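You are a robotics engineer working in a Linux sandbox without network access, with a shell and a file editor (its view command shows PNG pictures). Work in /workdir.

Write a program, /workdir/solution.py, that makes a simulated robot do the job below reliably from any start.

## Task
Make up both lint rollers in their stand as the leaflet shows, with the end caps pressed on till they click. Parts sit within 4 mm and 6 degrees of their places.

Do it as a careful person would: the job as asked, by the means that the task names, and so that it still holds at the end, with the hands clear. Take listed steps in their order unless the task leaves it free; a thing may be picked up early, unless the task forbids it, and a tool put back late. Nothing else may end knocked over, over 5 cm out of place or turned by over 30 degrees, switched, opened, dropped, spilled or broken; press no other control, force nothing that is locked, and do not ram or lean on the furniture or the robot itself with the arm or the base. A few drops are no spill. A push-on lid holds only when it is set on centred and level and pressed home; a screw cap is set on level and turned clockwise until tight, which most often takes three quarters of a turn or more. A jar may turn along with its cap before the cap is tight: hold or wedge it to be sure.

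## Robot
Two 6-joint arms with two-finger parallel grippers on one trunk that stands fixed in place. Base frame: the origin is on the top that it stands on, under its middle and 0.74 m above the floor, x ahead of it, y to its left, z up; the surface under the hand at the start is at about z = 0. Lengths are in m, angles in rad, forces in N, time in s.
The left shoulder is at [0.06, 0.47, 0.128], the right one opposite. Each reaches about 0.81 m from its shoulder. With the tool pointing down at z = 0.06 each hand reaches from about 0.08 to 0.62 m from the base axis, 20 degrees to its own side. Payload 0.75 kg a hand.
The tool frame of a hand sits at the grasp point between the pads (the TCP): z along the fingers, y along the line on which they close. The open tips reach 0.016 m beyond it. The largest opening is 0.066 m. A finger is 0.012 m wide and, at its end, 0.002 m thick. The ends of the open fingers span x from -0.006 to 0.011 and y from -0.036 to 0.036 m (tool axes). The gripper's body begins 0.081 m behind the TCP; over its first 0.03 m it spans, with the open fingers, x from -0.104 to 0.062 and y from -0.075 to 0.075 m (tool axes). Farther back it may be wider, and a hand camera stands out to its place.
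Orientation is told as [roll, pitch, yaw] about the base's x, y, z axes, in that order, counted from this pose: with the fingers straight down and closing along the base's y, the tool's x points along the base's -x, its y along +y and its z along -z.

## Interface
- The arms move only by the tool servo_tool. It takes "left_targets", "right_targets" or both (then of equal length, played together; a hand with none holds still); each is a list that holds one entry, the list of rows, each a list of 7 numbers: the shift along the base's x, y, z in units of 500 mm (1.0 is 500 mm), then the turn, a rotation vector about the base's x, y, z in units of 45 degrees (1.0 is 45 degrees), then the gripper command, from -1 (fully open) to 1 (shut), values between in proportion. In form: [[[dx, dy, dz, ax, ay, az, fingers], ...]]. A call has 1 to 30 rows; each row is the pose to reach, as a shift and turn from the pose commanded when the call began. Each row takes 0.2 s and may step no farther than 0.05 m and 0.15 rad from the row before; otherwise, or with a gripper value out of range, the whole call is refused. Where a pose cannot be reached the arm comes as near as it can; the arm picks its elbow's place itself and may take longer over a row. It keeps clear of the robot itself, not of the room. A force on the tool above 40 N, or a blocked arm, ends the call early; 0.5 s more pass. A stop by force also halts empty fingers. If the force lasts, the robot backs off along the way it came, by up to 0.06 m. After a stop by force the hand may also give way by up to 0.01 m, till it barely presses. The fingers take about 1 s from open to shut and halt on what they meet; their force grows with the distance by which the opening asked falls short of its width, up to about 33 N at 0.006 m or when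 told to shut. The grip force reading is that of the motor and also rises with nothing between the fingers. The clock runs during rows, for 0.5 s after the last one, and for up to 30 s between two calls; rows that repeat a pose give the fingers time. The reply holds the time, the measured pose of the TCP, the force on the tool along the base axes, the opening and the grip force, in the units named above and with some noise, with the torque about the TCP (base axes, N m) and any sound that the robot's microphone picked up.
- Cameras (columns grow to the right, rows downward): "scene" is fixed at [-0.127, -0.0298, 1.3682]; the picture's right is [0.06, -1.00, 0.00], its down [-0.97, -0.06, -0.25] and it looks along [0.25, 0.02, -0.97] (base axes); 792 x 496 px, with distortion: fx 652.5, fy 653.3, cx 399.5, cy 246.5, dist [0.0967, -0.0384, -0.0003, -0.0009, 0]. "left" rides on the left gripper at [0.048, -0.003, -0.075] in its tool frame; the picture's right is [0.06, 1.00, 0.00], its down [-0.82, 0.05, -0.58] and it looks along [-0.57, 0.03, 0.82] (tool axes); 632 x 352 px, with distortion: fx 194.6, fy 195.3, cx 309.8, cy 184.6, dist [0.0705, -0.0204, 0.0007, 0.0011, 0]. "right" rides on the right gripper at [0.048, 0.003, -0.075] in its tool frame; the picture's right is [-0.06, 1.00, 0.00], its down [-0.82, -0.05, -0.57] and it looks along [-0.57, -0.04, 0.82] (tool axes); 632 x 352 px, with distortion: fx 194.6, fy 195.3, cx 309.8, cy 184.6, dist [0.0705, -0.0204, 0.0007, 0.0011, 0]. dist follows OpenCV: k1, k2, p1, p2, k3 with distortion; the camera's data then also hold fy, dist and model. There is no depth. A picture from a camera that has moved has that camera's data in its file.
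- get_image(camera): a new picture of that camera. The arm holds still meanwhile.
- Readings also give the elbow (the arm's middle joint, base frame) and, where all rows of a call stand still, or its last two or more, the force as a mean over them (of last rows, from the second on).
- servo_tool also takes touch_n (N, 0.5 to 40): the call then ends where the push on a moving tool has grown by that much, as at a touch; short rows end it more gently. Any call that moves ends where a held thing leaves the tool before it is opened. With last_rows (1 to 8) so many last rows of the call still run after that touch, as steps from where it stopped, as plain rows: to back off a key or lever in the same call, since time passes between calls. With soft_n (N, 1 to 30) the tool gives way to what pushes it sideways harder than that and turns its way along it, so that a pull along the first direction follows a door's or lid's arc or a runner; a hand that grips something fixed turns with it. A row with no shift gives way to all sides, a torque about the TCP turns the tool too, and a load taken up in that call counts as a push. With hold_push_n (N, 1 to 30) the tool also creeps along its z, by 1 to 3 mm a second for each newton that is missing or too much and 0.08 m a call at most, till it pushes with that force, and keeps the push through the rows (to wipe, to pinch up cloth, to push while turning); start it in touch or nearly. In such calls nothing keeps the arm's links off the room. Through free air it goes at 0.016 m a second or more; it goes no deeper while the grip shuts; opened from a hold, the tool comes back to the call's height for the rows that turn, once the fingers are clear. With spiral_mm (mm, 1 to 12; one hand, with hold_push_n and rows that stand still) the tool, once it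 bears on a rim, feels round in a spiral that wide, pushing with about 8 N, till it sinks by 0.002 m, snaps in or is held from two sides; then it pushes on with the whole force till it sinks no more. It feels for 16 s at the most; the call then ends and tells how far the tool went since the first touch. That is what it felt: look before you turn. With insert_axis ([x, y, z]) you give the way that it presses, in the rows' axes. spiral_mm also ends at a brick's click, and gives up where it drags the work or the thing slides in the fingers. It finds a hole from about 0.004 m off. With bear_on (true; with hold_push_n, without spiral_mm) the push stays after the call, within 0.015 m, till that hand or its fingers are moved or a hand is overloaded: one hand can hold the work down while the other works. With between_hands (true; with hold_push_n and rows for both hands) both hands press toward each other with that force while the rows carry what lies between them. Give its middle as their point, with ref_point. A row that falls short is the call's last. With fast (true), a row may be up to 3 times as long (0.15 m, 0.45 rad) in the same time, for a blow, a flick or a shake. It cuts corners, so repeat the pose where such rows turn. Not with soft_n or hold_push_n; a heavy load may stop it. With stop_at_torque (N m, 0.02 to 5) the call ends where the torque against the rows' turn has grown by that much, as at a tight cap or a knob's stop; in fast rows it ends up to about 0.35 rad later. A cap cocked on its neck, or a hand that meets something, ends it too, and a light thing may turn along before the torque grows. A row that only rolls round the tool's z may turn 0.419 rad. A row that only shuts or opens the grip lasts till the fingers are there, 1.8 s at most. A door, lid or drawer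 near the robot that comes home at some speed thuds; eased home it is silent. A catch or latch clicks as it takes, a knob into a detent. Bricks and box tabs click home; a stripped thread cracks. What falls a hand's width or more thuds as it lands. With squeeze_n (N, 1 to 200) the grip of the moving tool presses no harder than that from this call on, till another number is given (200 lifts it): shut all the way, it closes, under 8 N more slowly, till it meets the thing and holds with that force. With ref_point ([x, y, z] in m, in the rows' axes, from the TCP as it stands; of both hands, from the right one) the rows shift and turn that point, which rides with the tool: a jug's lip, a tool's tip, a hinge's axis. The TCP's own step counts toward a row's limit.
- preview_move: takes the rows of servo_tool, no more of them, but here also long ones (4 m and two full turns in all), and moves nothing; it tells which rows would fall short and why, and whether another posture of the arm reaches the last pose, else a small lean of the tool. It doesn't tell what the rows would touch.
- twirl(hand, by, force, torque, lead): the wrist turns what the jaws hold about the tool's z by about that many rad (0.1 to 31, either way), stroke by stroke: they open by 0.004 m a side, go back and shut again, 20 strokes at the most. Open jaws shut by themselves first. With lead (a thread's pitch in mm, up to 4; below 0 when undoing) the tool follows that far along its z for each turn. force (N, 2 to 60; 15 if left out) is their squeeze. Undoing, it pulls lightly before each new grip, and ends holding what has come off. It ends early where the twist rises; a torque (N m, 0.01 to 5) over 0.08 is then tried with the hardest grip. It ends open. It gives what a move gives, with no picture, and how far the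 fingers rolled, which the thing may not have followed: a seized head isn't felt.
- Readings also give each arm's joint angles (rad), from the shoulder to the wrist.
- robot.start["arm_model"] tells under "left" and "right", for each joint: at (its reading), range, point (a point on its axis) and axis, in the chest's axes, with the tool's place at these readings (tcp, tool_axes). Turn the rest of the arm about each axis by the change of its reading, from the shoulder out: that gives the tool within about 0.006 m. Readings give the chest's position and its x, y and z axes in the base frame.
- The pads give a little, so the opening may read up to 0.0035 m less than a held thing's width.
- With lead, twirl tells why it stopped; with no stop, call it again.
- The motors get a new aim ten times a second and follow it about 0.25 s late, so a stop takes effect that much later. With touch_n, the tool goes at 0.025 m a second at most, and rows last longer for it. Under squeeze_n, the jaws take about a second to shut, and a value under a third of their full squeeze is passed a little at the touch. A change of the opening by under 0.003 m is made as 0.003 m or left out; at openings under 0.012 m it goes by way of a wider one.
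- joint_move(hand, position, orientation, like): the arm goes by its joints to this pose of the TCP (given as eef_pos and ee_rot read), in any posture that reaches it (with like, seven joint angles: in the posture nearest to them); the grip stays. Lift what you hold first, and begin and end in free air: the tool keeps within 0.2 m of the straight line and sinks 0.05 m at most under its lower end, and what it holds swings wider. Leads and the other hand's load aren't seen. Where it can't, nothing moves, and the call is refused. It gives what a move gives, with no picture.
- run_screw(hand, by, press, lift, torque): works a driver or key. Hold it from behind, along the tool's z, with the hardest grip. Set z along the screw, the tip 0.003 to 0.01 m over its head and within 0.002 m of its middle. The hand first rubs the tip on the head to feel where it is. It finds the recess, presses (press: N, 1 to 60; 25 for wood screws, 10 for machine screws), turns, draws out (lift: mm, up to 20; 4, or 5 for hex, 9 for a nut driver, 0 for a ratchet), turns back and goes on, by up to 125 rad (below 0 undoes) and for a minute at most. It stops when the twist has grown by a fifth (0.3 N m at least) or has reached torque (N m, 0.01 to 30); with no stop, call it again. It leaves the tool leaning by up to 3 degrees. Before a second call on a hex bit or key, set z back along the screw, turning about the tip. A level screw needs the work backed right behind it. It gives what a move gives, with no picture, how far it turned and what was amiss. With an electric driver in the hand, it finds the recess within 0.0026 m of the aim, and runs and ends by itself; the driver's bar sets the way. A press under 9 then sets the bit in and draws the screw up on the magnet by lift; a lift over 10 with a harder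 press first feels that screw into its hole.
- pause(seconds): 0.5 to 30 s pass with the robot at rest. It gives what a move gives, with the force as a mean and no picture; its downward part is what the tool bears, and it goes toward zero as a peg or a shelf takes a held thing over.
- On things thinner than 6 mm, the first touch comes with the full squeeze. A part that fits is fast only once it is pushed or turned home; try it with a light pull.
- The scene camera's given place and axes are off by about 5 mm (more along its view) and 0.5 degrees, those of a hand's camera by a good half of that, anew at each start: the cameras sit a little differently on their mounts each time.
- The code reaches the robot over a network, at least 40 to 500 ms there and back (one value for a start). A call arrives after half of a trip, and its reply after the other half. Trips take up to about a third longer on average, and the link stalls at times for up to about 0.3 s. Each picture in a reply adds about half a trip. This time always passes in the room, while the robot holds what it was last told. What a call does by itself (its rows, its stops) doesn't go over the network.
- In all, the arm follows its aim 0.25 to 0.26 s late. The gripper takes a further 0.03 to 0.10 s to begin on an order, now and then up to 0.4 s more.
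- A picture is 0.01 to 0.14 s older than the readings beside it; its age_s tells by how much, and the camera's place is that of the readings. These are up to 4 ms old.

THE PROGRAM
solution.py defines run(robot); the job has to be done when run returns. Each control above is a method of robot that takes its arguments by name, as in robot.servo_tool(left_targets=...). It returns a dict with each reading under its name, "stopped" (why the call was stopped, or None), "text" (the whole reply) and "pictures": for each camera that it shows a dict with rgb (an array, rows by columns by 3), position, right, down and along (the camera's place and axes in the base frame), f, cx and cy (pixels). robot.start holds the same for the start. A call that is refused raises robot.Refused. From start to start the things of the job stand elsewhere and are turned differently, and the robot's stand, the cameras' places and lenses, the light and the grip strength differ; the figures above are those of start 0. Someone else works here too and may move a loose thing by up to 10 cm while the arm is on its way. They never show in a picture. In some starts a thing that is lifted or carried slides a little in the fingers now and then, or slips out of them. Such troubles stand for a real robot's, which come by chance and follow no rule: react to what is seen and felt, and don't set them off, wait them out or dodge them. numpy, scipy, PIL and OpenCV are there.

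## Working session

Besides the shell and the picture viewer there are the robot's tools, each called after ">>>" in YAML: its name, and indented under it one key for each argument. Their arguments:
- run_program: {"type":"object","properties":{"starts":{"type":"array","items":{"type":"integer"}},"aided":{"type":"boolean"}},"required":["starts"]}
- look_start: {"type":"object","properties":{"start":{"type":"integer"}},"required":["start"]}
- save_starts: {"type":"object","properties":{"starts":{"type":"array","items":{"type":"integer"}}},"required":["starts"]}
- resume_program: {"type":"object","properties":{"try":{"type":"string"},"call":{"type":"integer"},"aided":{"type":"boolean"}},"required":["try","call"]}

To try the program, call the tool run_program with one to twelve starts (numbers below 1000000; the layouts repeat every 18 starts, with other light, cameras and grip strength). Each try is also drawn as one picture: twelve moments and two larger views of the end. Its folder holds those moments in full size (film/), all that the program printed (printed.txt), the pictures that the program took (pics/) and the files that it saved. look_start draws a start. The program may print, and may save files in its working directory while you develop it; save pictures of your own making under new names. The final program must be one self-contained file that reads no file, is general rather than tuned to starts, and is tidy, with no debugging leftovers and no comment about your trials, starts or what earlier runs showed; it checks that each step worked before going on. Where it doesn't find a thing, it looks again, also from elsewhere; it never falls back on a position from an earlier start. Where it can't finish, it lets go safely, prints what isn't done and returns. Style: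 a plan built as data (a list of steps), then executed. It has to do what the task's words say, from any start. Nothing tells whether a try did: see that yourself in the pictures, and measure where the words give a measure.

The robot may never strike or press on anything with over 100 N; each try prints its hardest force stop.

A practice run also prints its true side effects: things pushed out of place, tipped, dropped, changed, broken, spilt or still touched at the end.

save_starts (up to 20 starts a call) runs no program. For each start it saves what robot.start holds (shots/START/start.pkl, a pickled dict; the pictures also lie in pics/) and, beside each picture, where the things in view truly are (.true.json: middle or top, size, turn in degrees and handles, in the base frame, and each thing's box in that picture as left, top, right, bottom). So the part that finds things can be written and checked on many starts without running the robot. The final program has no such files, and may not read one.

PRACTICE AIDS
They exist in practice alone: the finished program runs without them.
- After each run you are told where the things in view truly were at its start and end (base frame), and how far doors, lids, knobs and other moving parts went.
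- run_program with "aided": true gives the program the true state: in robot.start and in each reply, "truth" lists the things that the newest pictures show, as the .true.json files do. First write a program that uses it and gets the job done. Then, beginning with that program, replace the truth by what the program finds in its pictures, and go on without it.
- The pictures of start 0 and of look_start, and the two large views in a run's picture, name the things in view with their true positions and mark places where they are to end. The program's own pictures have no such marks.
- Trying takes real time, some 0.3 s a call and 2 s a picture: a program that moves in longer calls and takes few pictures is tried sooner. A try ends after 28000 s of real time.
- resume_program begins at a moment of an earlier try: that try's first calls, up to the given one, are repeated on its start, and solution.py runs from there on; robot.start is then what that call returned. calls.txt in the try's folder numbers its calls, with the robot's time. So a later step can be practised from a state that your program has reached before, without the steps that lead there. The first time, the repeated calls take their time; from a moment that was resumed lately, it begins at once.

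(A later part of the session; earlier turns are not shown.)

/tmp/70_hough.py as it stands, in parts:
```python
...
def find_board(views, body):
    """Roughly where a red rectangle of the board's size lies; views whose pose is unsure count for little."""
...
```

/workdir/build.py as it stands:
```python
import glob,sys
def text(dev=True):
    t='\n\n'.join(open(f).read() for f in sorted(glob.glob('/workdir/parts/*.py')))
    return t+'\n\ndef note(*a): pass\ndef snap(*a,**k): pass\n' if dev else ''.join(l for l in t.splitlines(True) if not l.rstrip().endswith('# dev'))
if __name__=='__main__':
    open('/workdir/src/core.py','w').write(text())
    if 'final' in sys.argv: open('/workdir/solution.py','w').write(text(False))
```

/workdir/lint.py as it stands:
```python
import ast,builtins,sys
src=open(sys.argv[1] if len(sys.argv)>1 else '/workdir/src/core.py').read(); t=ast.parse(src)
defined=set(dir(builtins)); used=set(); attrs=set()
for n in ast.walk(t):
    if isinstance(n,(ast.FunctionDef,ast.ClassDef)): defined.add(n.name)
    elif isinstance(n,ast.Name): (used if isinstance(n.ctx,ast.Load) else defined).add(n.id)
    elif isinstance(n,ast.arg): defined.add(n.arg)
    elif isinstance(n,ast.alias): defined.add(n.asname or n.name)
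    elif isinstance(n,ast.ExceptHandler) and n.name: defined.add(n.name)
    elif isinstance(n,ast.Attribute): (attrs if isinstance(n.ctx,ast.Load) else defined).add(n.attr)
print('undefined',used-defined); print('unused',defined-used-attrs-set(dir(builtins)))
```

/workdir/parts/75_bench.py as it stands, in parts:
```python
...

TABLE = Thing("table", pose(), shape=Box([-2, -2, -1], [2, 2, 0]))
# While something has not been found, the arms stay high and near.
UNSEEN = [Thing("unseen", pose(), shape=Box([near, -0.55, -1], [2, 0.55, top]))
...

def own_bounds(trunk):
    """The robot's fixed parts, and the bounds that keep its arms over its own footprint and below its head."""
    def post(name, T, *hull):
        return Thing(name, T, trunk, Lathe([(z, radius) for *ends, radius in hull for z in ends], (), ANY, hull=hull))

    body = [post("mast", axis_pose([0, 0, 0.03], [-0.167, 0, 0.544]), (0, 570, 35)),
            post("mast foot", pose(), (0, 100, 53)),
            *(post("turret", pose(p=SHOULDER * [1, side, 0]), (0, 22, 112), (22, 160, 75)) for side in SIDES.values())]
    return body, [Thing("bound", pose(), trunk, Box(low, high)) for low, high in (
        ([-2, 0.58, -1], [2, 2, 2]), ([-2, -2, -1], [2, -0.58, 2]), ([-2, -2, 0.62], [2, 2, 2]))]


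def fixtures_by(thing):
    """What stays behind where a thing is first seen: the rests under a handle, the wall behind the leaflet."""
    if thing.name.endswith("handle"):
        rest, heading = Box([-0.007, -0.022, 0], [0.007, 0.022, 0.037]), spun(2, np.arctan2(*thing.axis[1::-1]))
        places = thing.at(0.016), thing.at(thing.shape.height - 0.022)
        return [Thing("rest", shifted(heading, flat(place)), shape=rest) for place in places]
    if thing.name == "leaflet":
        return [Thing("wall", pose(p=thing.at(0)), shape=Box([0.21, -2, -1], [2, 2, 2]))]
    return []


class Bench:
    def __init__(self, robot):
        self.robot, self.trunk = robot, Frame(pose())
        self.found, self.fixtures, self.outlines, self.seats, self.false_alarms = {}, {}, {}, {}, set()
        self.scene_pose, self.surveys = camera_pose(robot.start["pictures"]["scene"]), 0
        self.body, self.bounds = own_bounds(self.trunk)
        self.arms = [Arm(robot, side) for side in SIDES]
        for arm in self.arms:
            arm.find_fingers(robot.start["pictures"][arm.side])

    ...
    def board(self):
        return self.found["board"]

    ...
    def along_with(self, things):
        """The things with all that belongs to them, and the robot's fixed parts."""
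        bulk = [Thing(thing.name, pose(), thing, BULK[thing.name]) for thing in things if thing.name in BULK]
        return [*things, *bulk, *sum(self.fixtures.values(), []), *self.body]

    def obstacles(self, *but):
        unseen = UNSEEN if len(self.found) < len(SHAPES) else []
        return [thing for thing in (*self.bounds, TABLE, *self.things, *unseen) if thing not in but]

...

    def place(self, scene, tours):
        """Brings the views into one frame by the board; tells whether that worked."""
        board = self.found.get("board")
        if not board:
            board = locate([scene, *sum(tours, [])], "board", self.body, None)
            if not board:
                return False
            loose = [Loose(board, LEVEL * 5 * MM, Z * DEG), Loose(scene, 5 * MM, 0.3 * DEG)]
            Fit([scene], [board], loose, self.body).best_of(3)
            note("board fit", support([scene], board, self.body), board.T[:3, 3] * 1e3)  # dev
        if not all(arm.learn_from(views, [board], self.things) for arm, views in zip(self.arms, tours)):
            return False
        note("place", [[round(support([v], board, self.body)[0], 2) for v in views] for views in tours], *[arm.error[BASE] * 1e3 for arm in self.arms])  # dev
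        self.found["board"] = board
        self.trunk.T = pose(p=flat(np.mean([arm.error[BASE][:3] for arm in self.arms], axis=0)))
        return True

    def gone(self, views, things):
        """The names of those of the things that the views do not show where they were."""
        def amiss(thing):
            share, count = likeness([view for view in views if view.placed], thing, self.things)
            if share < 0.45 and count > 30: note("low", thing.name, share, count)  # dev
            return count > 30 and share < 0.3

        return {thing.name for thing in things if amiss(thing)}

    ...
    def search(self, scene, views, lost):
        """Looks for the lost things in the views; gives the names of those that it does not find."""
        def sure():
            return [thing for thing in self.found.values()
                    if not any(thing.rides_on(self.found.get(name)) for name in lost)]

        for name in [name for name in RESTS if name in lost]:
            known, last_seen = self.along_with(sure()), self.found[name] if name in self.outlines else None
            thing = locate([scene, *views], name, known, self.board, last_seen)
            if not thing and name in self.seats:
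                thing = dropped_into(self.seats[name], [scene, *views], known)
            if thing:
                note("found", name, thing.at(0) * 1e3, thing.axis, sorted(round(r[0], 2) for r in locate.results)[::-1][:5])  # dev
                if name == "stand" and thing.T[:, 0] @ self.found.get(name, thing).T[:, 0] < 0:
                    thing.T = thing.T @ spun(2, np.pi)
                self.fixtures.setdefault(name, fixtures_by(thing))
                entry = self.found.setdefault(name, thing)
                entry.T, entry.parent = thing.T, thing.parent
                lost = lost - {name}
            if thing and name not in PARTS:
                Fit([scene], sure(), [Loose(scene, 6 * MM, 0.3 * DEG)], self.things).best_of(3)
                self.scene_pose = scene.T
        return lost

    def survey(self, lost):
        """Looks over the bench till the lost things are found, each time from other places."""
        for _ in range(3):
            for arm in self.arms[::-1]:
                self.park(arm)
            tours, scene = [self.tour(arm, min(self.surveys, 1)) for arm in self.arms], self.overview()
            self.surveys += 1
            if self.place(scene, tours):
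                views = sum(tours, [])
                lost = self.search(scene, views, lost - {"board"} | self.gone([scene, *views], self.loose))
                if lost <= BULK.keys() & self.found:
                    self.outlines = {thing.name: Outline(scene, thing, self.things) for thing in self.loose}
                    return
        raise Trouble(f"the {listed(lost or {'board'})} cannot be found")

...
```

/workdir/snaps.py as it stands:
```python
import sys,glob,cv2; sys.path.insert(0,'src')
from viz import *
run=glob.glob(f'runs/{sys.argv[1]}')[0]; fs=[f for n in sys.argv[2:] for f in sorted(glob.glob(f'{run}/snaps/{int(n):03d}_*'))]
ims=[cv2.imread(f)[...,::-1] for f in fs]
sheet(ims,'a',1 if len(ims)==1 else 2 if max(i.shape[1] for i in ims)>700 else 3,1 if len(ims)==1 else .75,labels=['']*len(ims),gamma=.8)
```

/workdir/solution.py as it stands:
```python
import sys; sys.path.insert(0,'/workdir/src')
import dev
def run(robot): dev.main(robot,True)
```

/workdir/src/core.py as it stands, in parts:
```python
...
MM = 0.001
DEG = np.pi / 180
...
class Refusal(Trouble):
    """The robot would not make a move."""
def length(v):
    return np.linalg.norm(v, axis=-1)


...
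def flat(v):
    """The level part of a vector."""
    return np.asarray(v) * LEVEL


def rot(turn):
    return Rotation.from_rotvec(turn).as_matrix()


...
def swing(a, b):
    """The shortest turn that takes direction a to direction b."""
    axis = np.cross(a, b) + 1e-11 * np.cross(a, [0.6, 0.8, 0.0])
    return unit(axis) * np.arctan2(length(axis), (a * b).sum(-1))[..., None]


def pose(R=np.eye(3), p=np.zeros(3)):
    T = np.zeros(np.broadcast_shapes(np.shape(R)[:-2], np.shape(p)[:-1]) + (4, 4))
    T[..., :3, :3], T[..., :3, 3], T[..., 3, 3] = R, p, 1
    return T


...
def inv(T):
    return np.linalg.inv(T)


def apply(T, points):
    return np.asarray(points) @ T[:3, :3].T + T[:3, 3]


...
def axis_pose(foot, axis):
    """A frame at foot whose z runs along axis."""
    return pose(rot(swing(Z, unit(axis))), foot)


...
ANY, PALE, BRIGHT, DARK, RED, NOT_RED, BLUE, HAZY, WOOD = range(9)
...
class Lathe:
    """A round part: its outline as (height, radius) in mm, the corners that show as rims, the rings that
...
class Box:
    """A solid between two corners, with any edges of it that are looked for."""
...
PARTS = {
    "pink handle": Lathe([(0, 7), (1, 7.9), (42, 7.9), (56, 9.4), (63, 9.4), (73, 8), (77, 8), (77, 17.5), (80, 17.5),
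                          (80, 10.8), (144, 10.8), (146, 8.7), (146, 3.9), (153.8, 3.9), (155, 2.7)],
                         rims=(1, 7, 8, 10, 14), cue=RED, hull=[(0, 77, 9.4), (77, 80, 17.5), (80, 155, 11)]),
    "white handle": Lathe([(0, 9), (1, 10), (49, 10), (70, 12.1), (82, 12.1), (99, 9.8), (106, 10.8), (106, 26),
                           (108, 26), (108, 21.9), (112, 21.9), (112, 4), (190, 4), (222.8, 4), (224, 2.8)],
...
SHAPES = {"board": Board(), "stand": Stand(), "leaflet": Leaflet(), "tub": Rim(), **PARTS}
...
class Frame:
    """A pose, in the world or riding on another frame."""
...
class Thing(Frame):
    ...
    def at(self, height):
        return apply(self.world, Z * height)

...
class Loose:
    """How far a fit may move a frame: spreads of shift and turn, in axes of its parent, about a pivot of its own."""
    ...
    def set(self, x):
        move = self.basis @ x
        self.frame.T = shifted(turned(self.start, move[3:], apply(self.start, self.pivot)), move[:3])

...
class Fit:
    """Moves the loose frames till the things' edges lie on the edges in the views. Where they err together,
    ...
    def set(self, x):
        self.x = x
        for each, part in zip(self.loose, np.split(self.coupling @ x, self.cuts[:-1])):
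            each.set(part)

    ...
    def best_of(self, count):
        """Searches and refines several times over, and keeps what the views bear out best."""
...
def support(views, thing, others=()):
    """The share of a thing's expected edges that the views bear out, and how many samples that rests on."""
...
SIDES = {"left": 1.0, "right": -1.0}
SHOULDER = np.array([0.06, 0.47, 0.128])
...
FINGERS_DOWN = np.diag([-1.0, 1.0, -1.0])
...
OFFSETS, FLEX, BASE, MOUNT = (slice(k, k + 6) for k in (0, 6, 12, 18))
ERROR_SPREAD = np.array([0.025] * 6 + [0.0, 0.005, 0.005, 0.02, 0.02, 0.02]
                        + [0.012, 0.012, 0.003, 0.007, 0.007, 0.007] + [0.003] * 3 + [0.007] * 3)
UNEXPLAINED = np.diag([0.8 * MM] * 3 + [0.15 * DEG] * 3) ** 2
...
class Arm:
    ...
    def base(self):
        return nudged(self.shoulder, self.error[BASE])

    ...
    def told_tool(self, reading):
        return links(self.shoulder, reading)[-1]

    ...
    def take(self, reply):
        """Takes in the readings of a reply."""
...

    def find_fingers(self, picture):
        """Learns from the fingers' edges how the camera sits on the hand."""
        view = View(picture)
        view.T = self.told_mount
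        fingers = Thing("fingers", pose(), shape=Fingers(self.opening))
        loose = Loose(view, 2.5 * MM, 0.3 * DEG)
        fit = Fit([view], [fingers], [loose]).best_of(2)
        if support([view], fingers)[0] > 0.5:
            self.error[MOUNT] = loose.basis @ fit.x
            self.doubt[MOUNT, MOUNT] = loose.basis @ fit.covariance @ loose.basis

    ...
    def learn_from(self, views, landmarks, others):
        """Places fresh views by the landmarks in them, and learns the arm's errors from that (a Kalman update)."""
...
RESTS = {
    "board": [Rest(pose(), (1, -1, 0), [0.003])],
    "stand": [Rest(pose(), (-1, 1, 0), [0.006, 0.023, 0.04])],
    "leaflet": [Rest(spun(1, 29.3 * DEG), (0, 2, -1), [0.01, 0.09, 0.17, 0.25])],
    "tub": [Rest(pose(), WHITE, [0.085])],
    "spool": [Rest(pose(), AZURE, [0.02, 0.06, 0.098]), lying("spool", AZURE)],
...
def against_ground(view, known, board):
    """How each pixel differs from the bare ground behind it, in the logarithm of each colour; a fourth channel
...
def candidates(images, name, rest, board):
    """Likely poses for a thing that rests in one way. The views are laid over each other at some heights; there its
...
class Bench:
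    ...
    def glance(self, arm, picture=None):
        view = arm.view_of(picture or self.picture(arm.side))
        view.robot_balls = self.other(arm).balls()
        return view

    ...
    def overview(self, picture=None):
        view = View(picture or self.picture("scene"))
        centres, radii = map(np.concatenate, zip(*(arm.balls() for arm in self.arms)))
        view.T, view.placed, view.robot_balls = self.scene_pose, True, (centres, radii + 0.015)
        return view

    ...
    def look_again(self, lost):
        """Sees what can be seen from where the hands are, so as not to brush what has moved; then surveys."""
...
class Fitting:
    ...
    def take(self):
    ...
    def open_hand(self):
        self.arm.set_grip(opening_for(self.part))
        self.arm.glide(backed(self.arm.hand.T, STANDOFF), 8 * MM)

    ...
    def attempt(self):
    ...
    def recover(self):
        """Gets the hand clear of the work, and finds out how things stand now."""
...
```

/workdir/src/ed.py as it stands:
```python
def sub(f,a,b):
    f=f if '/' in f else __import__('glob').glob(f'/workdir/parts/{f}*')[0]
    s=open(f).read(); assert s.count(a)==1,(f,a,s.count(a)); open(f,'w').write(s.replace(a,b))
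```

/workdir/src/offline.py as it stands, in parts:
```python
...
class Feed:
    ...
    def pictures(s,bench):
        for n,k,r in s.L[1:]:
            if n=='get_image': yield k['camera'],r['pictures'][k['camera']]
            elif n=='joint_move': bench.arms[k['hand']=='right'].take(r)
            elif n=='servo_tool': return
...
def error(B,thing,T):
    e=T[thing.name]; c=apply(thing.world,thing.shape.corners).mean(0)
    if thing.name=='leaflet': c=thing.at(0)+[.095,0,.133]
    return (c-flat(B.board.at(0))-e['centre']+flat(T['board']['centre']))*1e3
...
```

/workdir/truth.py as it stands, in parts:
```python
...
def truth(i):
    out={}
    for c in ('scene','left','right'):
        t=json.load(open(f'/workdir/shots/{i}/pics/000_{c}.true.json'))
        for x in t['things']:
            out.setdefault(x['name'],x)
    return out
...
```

View /workdir/pics/c.png

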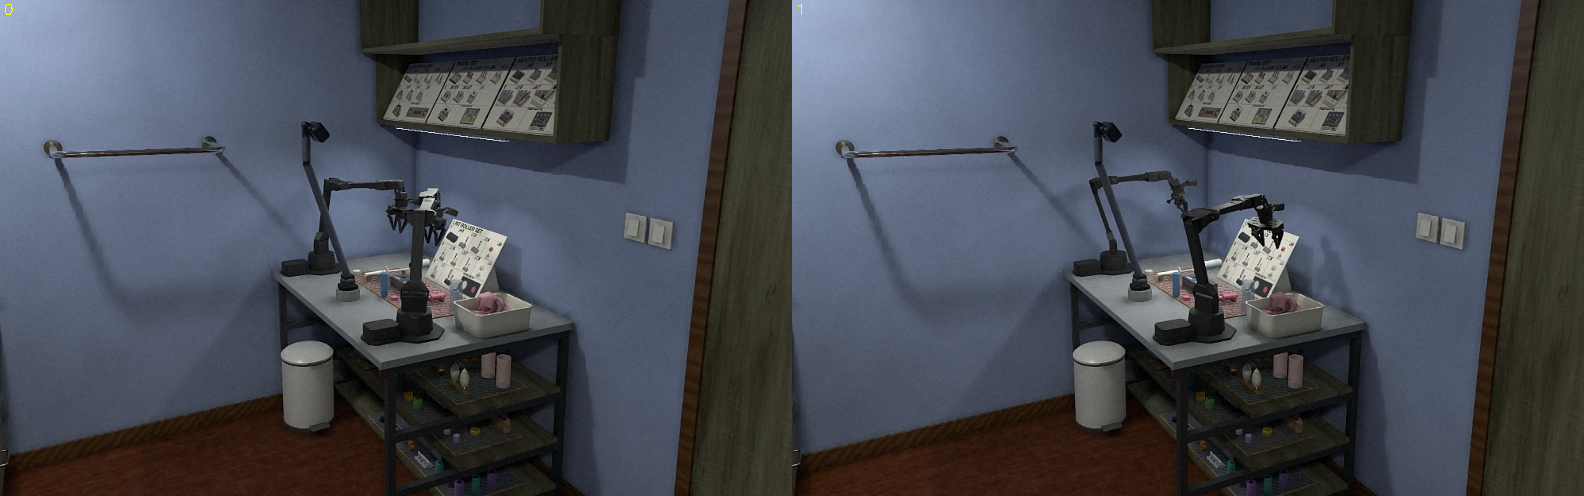

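```bash
cd /workdir && cat t66.py; cat > t74.py <<'E'
import sys,time; sys.path.insert(0,'/workdir/src')
from offline import *
def first_survey(run):
    F=Feed(run,45); B=Bench(F); V={'left':[],'right':[]}
    for cam,p in F.pictures(B):
        if cam=='scene': return F,B,B.overview(p),list(V.values())
        V[cam].append(B.glance(B.arms[cam=='right'],p))
def off(T,F):
    e=F.truth['red felt board']; return np.array([*((T[:2,3]-e['centre'][:2])*1e3),(np.degrees(np.arctan2(T[1,0],T[0,0]))-e['yaw'])%180-90])
if __name__=='__main__':
  for run in sorted(glob.glob('runs/'+sys.argv[1]))[int(sys.argv[2])::2]:
    F,B,scene,tours=first_survey(run[5:]); out=[]
    for w in (True,False):
        scene.placed=w
        images={v:against_ground(v,B.body,None) for v in [scene,*sum(tours,[])]}
        c=candidates(images,'board',RESTS['board'][0],None); out+=[off(c[0][1],F),[round(float(s),2) for s,_ in c[:2]]]
    print(run[-3:],*out,flush=True)
E
export OMP_NUM_THREADS=1 OPENBLAS_NUM_THREADS=1; (python3 t74.py '02[06]*' 0 > /tmp/a.txt &) ; python3 t74.py '02[06]*' 1 > /tmp/b.txt; sleep 8; cat /tmp/a.txt /tmp/b.txt
```

```text
# first survey of logged runs -> /tmp/first_*.pkl with the things found live
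import sys,time,re,os; sys.path.insert(0,'/workdir/src')
from offline import *
from multiprocessing import Pool
def one(run):
    out=f'/tmp/first_{run[-3:]}.pkl'
    if os.path.exists(out): return
    F=Feed(run[5:],45); B=Bench(F); V={'left':[],'right':[]}
    for cam,p in F.pictures(B):
        if cam=='scene': s=B.overview(p); break
        V[cam].append(B.glance(B.arms[cam=='right'],p))
    B.place(s,list(V.values())); views=V['left']+V['right']
    M={}; core.note=lambda *a: M.__setitem__(a[1],a[-1][0]) if a[0]=='found' else 0
    lost=B.search(s,views,set(SHAPES)-{'board'}); B.robot=None
    for a in B.arms: a.robot=None
    print(run,lost,list(M.values()),flush=True)
    pickle.dump((B,[s,*views],{NAMES[n]:e for n,e in F.truth.items() if n in NAMES}),open(out,'wb'))
Pool(2).map(one,sorted(sum([glob.glob('runs/'+a) for a in sys.argv[1:]],[])),1)
118 [  1.2  15.9   0. ] [0.36, 0.36] [-9.6 15.9  0. ] [0.27, 0.27]
120 [-5.7 -5.6  0. ] [0.34, 0.34] [-5.7 -5.6  0. ] [0.24, 0.24]
122 [-2.7  5.2  0. ] [0.32, 0.32] [ 18.9   5.2   0. ] [0.22, 0.22]
124 [  8.9  15.9   0. ] [0.28, 0.28] [  8.9  15.9   0. ] [0.25, 0.25]
126 [ 1.2 -9.5  0. ] [0.43, 0.43] [ 1.2  1.3  0. ] [0.28, 0.28]
128 [-1.9  1.3 -3. ] [0.26, 0.26] [-12.6   1.3  -3. ] [0.22, 0.22]
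143 [ 1.2  5.2  3. ] [0.32, 0.32] [ 1.2  5.2  3. ] [0.23, 0.23]
145 [ 1.2  1.3  0. ] [0.39, 0.39] [  1.2  12.1   0. ] [0.28, 0.28]
147 [-1.9 -5.6  3. ] [0.26, 0.26] [ 8.9  5.2  0. ] [0.25, 0.25]
149 [  1.2  22.8   0. ] [0.21, 0.21] [  1.2  22.8   0. ] [0.24, 0.24]
151 [ 8.9 -1.8  0. ] [0.3, 0.3] [-1.9 -1.8  0. ] [0.21, 0.21]
153 [ -1.9 -16.4   0. ] [0.33, 0.33] [ -1.9 -16.4   0. ] [0.23, 0.23]
119 [-5.7 12.1  0. ] [0.29, 0.29] [-5.7  1.3  0. ] [0.25, 0.25]
121 [  1.2  12.1   0. ] [0.34, 0.34] [  1.2  12.1   0. ] [0.25, 0.25]
123 [ 1.2 -9.5  0. ] [0.42, 0.42] [12.  -9.5  0. ] [0.28, 0.28]
125 [-9.6 -5.6  0. ] [0.34, 0.34] [-9.6  5.2  3. ] [0.24, 0.24]
127 [  1.2  12.1   0. ] [0.37, 0.37] [  1.2  12.1   0. ] [0.28, 0.28]
130 [-12.6  -1.8   0. ] [0.3, 0.3] [-12.6  -1.8   0. ] [0.27, 0.27]
144 [ 12.   12.1   0. ] [0.27, 0.27] [  1.2  12.1   0. ] [0.24, 0.24]
146 [-1.9  1.3  0. ] [0.39, 0.39] [-12.6  12.1  -3. ] [0.25, 0.25]
148 [-12.6  -1.8   0. ] [0.36, 0.36] [-12.6  -1.8   0. ] [0.28, 0.28]
150 [-23.4  -1.8   0. ] [0.31, 0.31] [-12.6  -1.8   0. ] [0.28, 0.28]
152 [ 5.   1.3  0. ] [0.38, 0.38] [ 5.   1.3  0. ] [0.23, 0.23]
203 [ 12.   22.8   0. ] [0.29, 0.29] [  1.2  22.8   0. ] [0.25, 0.25]
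```

```bash
cd /workdir && cp -r parts /tmp/parts_026 && python3 - <<'E'
import sys,re; sys.path.insert(0,'src')
from ed import sub
s=open('parts/75_bench.py').read()
a=s.index('    def place(self'); b=s.index('    def gone(self')
sub('75',s[a:b],'''    def find_board(self, scene, tours):
        """Finds the board roughly by its colour, then by where the hands' views of it put the two shoulders."""
        images = {view: against_ground(view, BODY, None) for view in (scene, *sum(tours, []))}
        for _, rough in candidates(images, "board", *RESTS["board"], None):
            arms = [arm.adrift(0.025) for arm in self.arms]
            if all(arm.learn_from(views, [Thing("board", rough)], BODY) for arm, views in zip(arms, tours)):
                left, right = (flat(arm.base[:3, 3]) for arm in arms)
                trunk = pose(rot(swing(Y, left - right)), (left + right) / 2) @ pose(p=-X * SHOULDER)
                self.found["board"] = Thing("board", inv(trunk) @ rough)
                return self.place_scene(scene, [self.board])

    def place_scene(self, scene, landmarks):
        Fit([scene], landmarks, [Loose(scene, 6 * MM, 0.4 * DEG)], self.things).best_of(3)
        self.scene_pose = scene.T

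    def place(self, scene, tours):
        """Brings the views into one frame by the board; tells whether that worked."""
        if not self.found:
            self.find_board(scene, tours)
        return self.found and all(arm.learn_from(views, [self.board], self.things)
                                  for arm, views in zip(self.arms, tours))

''')
sub('75','''                Fit([scene], sure(), [Loose(scene, 6 * MM, 0.3 * DEG)], self.things).best_of(3)
                self.scene_pose = scene.T
''','''                self.place_scene(scene, sure())
''')
s=open('parts/75_bench.py').read()
a=s.index('def own_bounds'); b=s.index('def fixtures_by')
sub('75',s[a:b],'')
sub('75','''TABLE = Thing("table", pose(), shape=Box([-2, -2, -1], [2, 2, 0]))
''','''
def post(name, T, *hull):
    return Thing(name, T, shape=Lathe([(z, radius) for *ends, radius in hull for z in ends], (), ANY, hull=hull))


TABLE = Thing("table", pose(), shape=Box([-2, -2, -1], [2, 2, 0]))
# The robot's fixed parts, and the bounds that keep its arms over its own footprint and below its head.
BODY = [post("mast", axis_pose([0, 0, 0.03], [-0.167, 0, 0.544]), (0, 570, 35)), post("foot", pose(), (0, 100, 53)),
        *(post("turret", pose(p=SHOULDER * [1, side, 0]), (0, 22, 112), (22, 160, 75)) for side in SIDES.values())]
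BOUNDS = [Thing("bound", pose(), shape=Box(low, high))
          for low, high in (([-2, 0.58, -1], [2, 2, 2]), ([-2, -2, -1], [2, -0.58, 2]), ([-2, -2, 0.62], [2, 2, 2]))]
''')
sub('75','''        self.robot, self.trunk = robot, Frame(pose())
''','''        self.robot = robot
''')
sub('75','''        self.body, self.bounds = own_bounds(self.trunk)
''','')
sub('75','*self.body]','*BODY]')
sub('75','*self.bounds,','*BOUNDS,')
sub('75','''        for _ in range(3):
            for arm in self.arms[::-1]''','''        for _ in range(5):
            for arm in self.arms[::-1]''')
sub('50','[0.012, 0.012, 0.003,','[0.005, 0.005, 0.003,')
sub('50','''    def find_fingers(self''','''    def adrift(self, spread):
        """A twin of the arm that is unsure by so much more where its base stands."""
        twin = copy(self)
        twin.doubt = self.doubt.copy()
        twin.doubt[BASE, BASE] += np.diag([spread, spread, 0, 0, 0, spread]) ** 2
        return twin

    def find_fingers(self''')
E
python3 build.py && python3 lint.py; cat > t75.py <<'E'
from t74 import *
from multiprocessing import Pool
def one(run):
    F,B,scene,tours=first_survey(run[5:]); ok=B.place(scene,tours)
    if not ok: return print(run[-3:],'NO BOARD',flush=True)
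    M={}; core.note=lambda *a: M.__setitem__(a[1],a[-1][0]) if a[0]=='found' else 0
    lost=B.search(scene,sum(tours,[]),set(sys.argv[2].split(',') if sys.argv[2:] else SHAPES)-{'board'}); T={NAMES[n]:e for n,e in F.truth.items() if n in NAMES}
    bad={n:round(float(length(error(B,t,T))),1) for n,t in B.found.items() if n in PARTS and length(error(B,t,T))>3}
    w=min(M,key=M.get)
    print(run[-3:],off(B.board.T,F),'hands %.2f'%min(support([v],B.board,B.things)[0] for v in sum(tours,[])),'scene',*['%.2f'%support([scene],B.found[n],B.things)[0] for n in ('board','stand','leaflet')],lost or '',bad or '',w,M[w],flush=True)
runs={r[-3:]:r for r in sorted(glob.glob('runs/'+sys.argv[1])) if glob.glob(r+'/log.pkl')}
Pool(2).map(one,list(runs.values()),1)
E
export OMP_NUM_THREADS=1 OPENBLAS_NUM_THREADS=1; time python3 t75.py '02[06]*' ; python3 snaps.py 026_start150 374 404 430 453
```

```text
undefined set()
unused {'run', 'hue', 'coarse'}
118 [ 1.5 -3.3 -0.3] hands 0.87 scene 0.93 0.83 0.65  {'long roll': 3.5} tub 0.54
119 [ 6.3 -0.2  0.1] hands 0.85 scene 0.71 0.80 0.90   cover 0.69
120 [ 3.3  1.5  0.9] hands 0.88 scene 0.96 0.86 0.92  {'spool': 5.5, 'pink handle': 3.5, 'pink cap': 5.7, 'white handle': 3.9, 'long roll': 4.1, 'short roll': 3.6, 'cover': 6.9} cover 0.59
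121 [-3.4 -3.5 -0.9] hands 0.84 scene 0.93 0.87 0.66  {'spool': 7.2, 'pink cap': 4.1, 'white handle': 3.1, 'long roll': 6.2, 'short roll': 4.3, 'white cap': 5.5} tub 0.6
122 [-6.5  0.2 -0.8] hands 0.82 scene 0.94 0.85 0.77  {'spool': 4.9, 'pink cap': 4.5, 'long roll': 6.9, 'short roll': 3.7} tub 0.52
123 [-2.1  2.5  1. ] hands 0.82 scene 0.97 0.83 0.82  {'spool': 5.6, 'pink handle': 3.2, 'pink cap': 5.3, 'white handle': 3.6, 'long roll': 3.1, 'short roll': 5.6, 'white cap': 5.4, 'cover': 7.1} tub 0.59
Still running in the background as job /tmp/bash_jobs.1000/47820b6a3785 (pid 9645).
```

```bash
top -bn1 | head -14; free -m
```

```text
top - 12:06:53 up  8:12,  0 users,  load average: 2.28, 2.18, 3.32
Tasks: 85 total, 3 running, 82 sleep, 0 d-sleep, 0 stopped, 0 zombie
%Cpu(s): 84.1 us,  4.5 sy,  0.0 ni,  0.0 id,  0.0 wa,  0.0 hi,  0.0 si, 11.4 st 
MiB Mem :   3984.7 total,   3007.9 free,    745.5 used,    500.5 buff/cache     
MiB Swap:      0.0 total,      0.0 free,      0.0 used.   3239.2 avail Mem 

  PID USER      PR  NI    VIRT    RES    SHR S  %CPU  %MEM     TIME+ COMMAND
 9653 agent     20   0  591528 218592  28976 R 104.9   5.4   8:00.60 python3.13
 9654 agent     20   0  639956 266900  28980 R  66.7   6.5   7:57.71 python3.13
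  441 root      20   0   21752  16088   5564 S   9.5   0.4   5:46.92 python3.13
  677 root      20   0       0      0      0 I   4.8   0.0   5:04.09 kdamond.0
    1 root      10 -10   66936  14456   9960 S   0.0   0.4   4:00.06 process_a+
    2 root      20   0       0      0      0 S   0.0   0.0   0:00.02 kthreadd
    3 root      20   0       0      0      0 S   0.0   0.0   0:00.00 pool_work+
               total        used        free      shared  buff/cache   available
Mem:            3984         745        3007          13         500        3239
Swap:              0           0           0
```

```bash
cd /workdir && kill -- -$(cat /tmp/bash_jobs.1000/47820b6a3785/pid); tail -n +9 /tmp/bash_jobs.1000/47820b6a3785/stdout | cut -c1-90; grep cpu runs/026*/out.txt | awk '{printf "%s ",$3}'; cat > t76.py <<'E'
from t74 import *
import cProfile,pstats
F,B,scene,tours=first_survey('026_start149')
t=time.process_time(); B.place(scene,tours); print('place',time.process_time()-t,off(B.board.T,F))
t=time.process_time(); print(B.search(scene,sum(tours,[]),set(SHAPES)-{'board'}),time.process_time()-t)
E
export OMP_NUM_THREADS=1 OPENBLAS_NUM_THREADS=1; time python3 t76.py; python3 snaps.py 026_start150 374 404 430 453
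```

```text
276.02 277.85 263.91 265.46 284.51 266.92 287.5 329.15 287.03 282.57 302.33 271.02 place 17.19155269 [-3.8 -1.1 -0.1]
set() 130.25054006399998
real	2m49.507s
user	2m26.130s
sys	0m4.098s
```

View /workdir/pics/a.png

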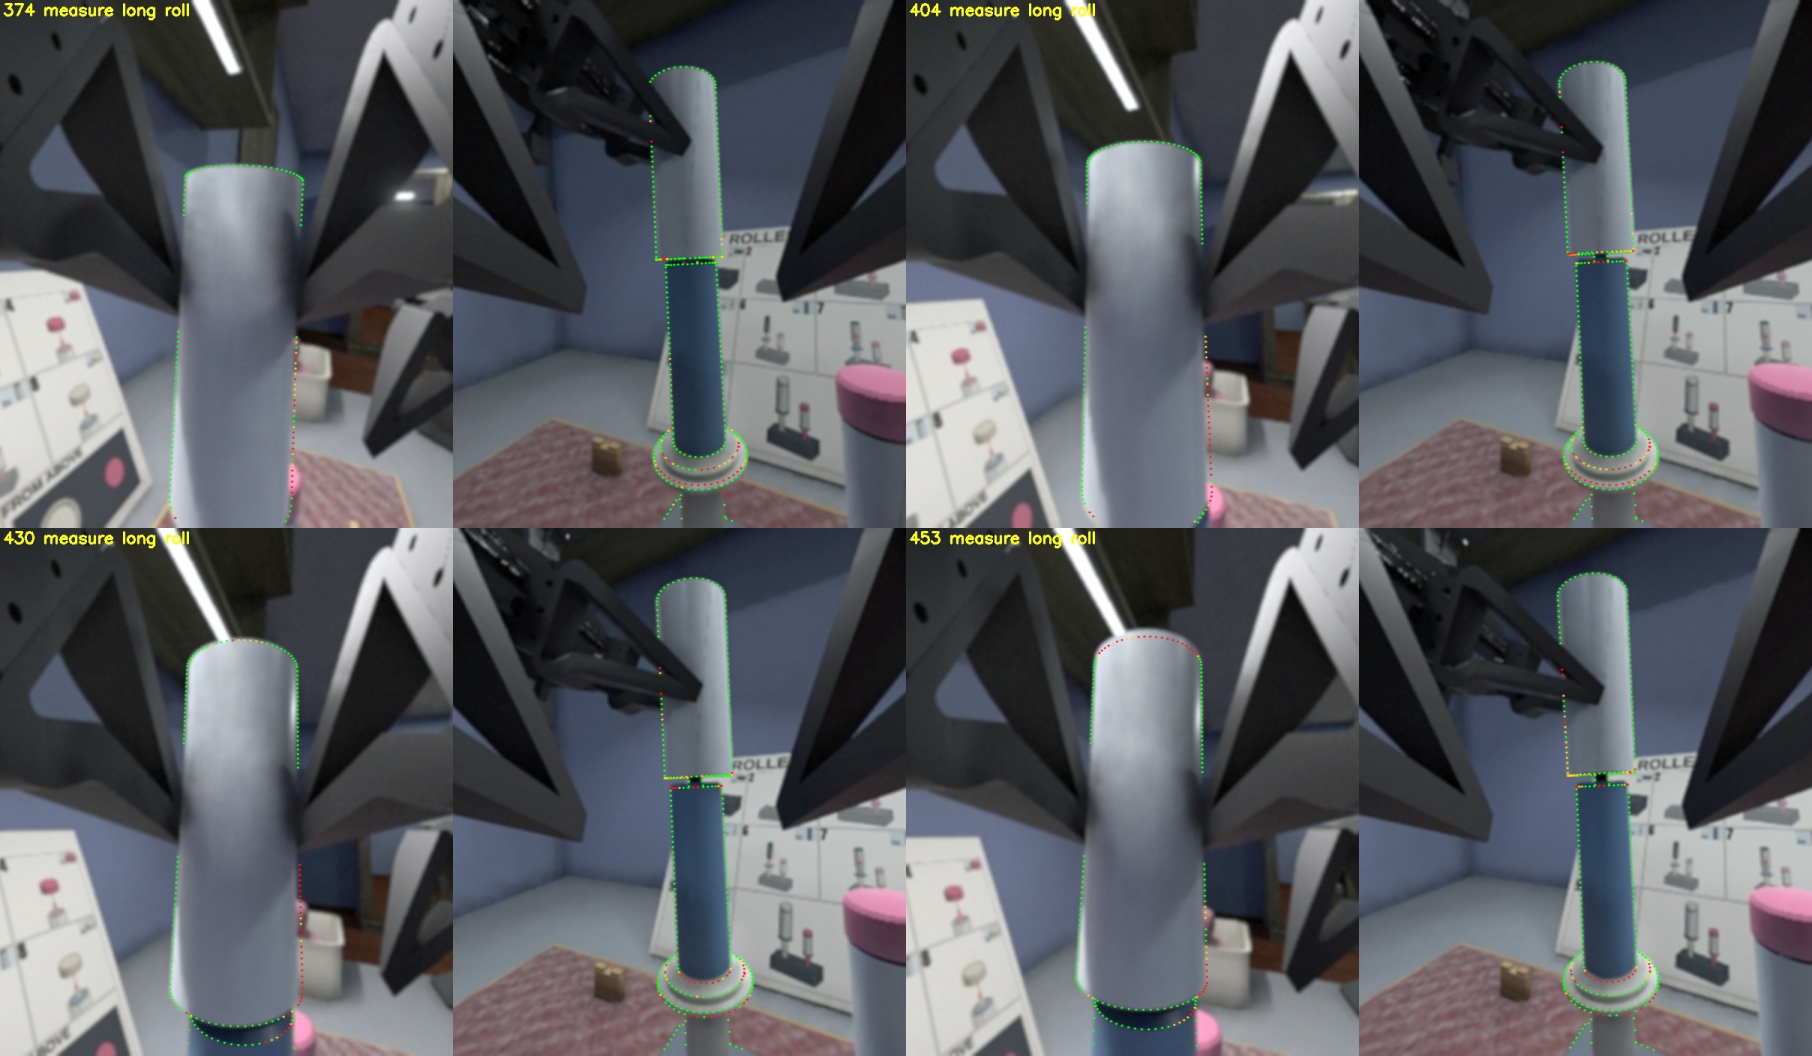

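```bash
cd /workdir && python3 - <<'E'
import sys,re; sys.path.insert(0,'src')
from ed import sub
sub('50','[0.005, 0.005, 0.003,','[0.008, 0.008, 0.003,')
E
python3 build.py; export OMP_NUM_THREADS=1 OPENBLAS_NUM_THREADS=1; python3 t75.py '0[12][901456]_start1[0-5]?' stand,leaflet > /tmp/t75.txt 2>&1; cut -c1-75 /tmp/t75.txt
```

```text
Still running in the background as job /tmp/bash_jobs.1000/ef6e8c640fbe (pid 9726).
```

```bash
cd /workdir && python3 - <<'E'
import re,numpy as np
L=open('/tmp/t75.txt').read().splitlines(); R=[]
for l in L:
    v=re.findall(r'-?\d+\.?\d*',l)
    if len(v)!=9: print(l); continue
    R.append(list(map(float,v)))
R=np.array(R); np.set_printoptions(precision=2,suppress=True)
print(len(R)); print(R.min(0)); print(R.max(0)); print(R.std(0))
for l,r in zip(L,R):
    if r[4]<.7 or r[5:8].min()<.55: print(l)
E
```

```text
46
[105.    -7.3   -5.4   -1.6    0.66   0.17   0.     0.38   0.67]
[153.     7.6    2.6    1.     0.86   0.96   0.91   0.93   0.84]
[14.32  4.22  2.02  0.6   0.05  0.15  0.13  0.11  0.04]
121 [-3.4 -3.5 -1. ] hands 0.66 scene 0.89 0.87 0.65   leaflet 0.78
140 [-5.2 -0.4 -0.8] hands 0.79 scene 0.43 0.74 0.38   stand 0.67
149 [-3.8 -1.1 -0.1] hands 0.84 scene 0.17 0.00 0.80   leaflet 0.76
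```

View /workdir/pics/b.png

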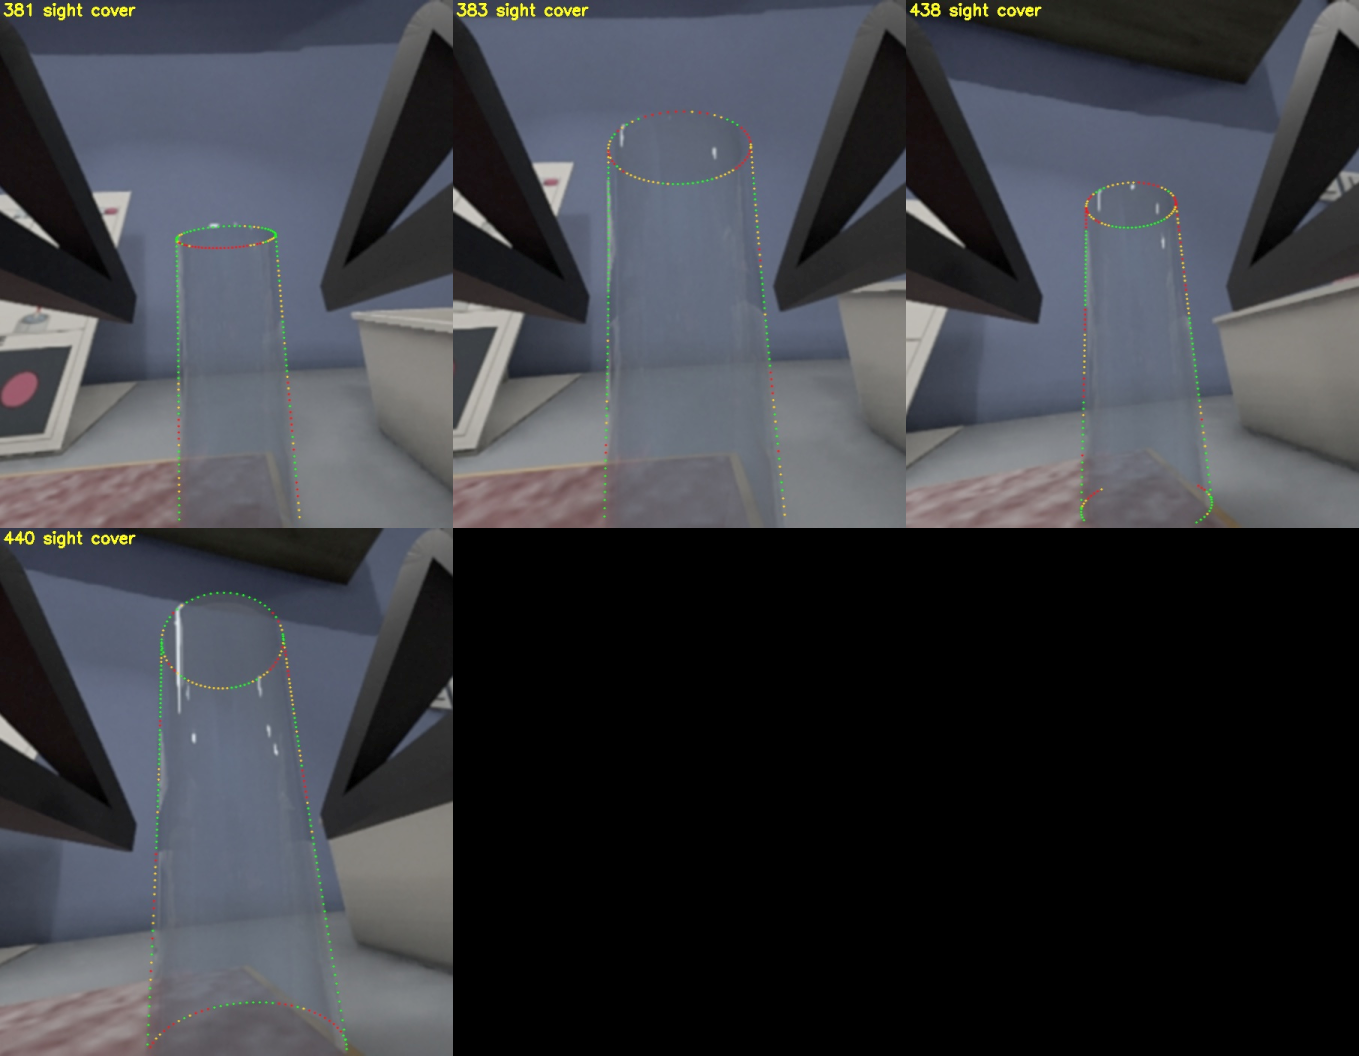

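```bash
cd /workdir && python3 - <<'E'
import sys,re; sys.path.insert(0,'src')
from ed import sub
sub('75','''        Fit([scene], landmarks, [Loose(scene, 6 * MM, 0.4 * DEG)], self.things).best_of(3)
''','''        pivot = apply(inv(scene.T), self.board.at(0))
        Fit([scene], landmarks, [Loose(scene, (4 + 5 * length(pivot)) * MM, 0.6 * DEG, pivot)], self.things).best_of(3)
''')
E
python3 build.py; cp /tmp/t75.txt /tmp/t75_old.txt; export OMP_NUM_THREADS=1 OPENBLAS_NUM_THREADS=1; python3 t75.py '0[12][901456]_start1[24]?' stand,leaflet > /tmp/t75.txt 2>&1; join <(sort /tmp/t75_old.txt | sed -E 's/ .*scene(.{15}).*/\1/') <(sort /tmp/t75.txt | sed -E 's/ .*scene(.{15}).*/ ->\1/')
```

```text
120 0.87 0.86 0.92 -> 0.87 0.86 0.90
121 0.89 0.87 0.65 -> 0.90 0.86 0.66
122 0.92 0.85 0.77 -> 0.94 0.84 0.85
123 0.95 0.83 0.82 -> 0.95 0.83 0.82
124 0.80 0.79 0.74 -> 0.79 0.81 0.86
125 0.84 0.88 0.89 -> 0.90 0.87 0.93
126 0.95 0.83 0.86 -> 0.96 0.84 0.85
127 0.93 0.86 0.81 -> 0.93 0.86 0.82
128 0.86 0.85 0.81 -> 0.81 0.87 0.92
140 0.43 0.74 0.38 -> 0.69 0.75 0.56
141 0.58 0.68 0.92 -> 0.61 0.70 0.95
142 0.87 0.88 0.86 -> 0.87 0.88 0.91
143 0.84 0.88 0.85 -> 0.88 0.88 0.90
144 0.87 0.82 0.79 -> 0.86 0.82 0.85
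145 0.88 0.87 0.81 -> 0.87 0.87 0.84
146 0.89 0.91 0.73 -> 0.89 0.91 0.72
147 0.75 0.79 0.81 -> 0.72 0.80 0.90
148 0.90 0.87 0.82 -> 0.90 0.87 0.83
149 0.17 0.00 0.80 -> 0.17 0.28 0.84
```

```bash
cd /workdir && python3 - <<'E'
import sys,re; sys.path.insert(0,'src')
from ed import sub
sub('50','''    def send(self, aim):
        tool = self.told_tool(aim)
        angles = Rotation.from_matrix(tool[:3, :3] @ FINGERS_DOWN).as_euler("xyz")
        try:
            reply = self.robot.joint_move(hand=self.side, position=tool[:3, 3].tolist(), orientation=angles.tolist(),
                                          like=np.insert(aim * self.signs, 2, 0).tolist())
        except self.robot.Refused as refusal:
            raise Refusal(f"a move of the {self.side} arm was refused: {refusal}")
        self.aim = aim
        self.take(reply)
''','''    def order(self, control, aim, **arguments):
        try:
            reply = control(**arguments)
        except self.robot.Refused as refusal:
            raise Refusal(f"a move of the {self.side} arm was refused: {refusal}")
        self.aim = aim
        self.take(reply)

    def send(self, aim):
        tool = self.told_tool(aim)
        angles = Rotation.from_matrix(tool[:3, :3] @ FINGERS_DOWN).as_euler("xyz")
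        self.order(self.robot.joint_move, aim, hand=self.side, position=tool[:3, 3].tolist(),
                   orientation=angles.tolist(), like=np.insert(aim * self.signs, 2, 0).tolist())
''')
sub('50','''            reply = self.robot.servo_tool(**{f"{self.side}_targets": [rows.tolist()]}, **options)
            self.aim = batch[-1]
            self.take(reply)
''','''            self.order(self.robot.servo_tool, batch[-1], **{f"{self.side}_targets": [rows.tolist()]}, **options)
''')
sub('80','''    def recover(self):
        """Gets the hand clear of the work, and finds out how things stand now."""
''','''    def get_clear(self):
        """Gets the hand clear of the work after a mishap."""
''')
sub('80','''                self.open_hand()
        self.bench.look_again(set() if part.parent else {part.name})
''','''                self.open_hand()
''')
sub('80','''                try:
                    return self.attempt()
''','''                try:
                    if setbacks:
                        self.bench.look_again(set() if self.part.parent else {self.part.name})
                    return self.attempt()
''')
sub('80','self.recover()','self.get_clear()')
E
python3 build.py && python3 lint.py; cat solution.py
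```

```text
undefined set()
unused {'run', 'hue', 'coarse'}
import sys; sys.path.insert(0,'/workdir/src')
import dev
def run(robot): dev.main(robot,True)
```

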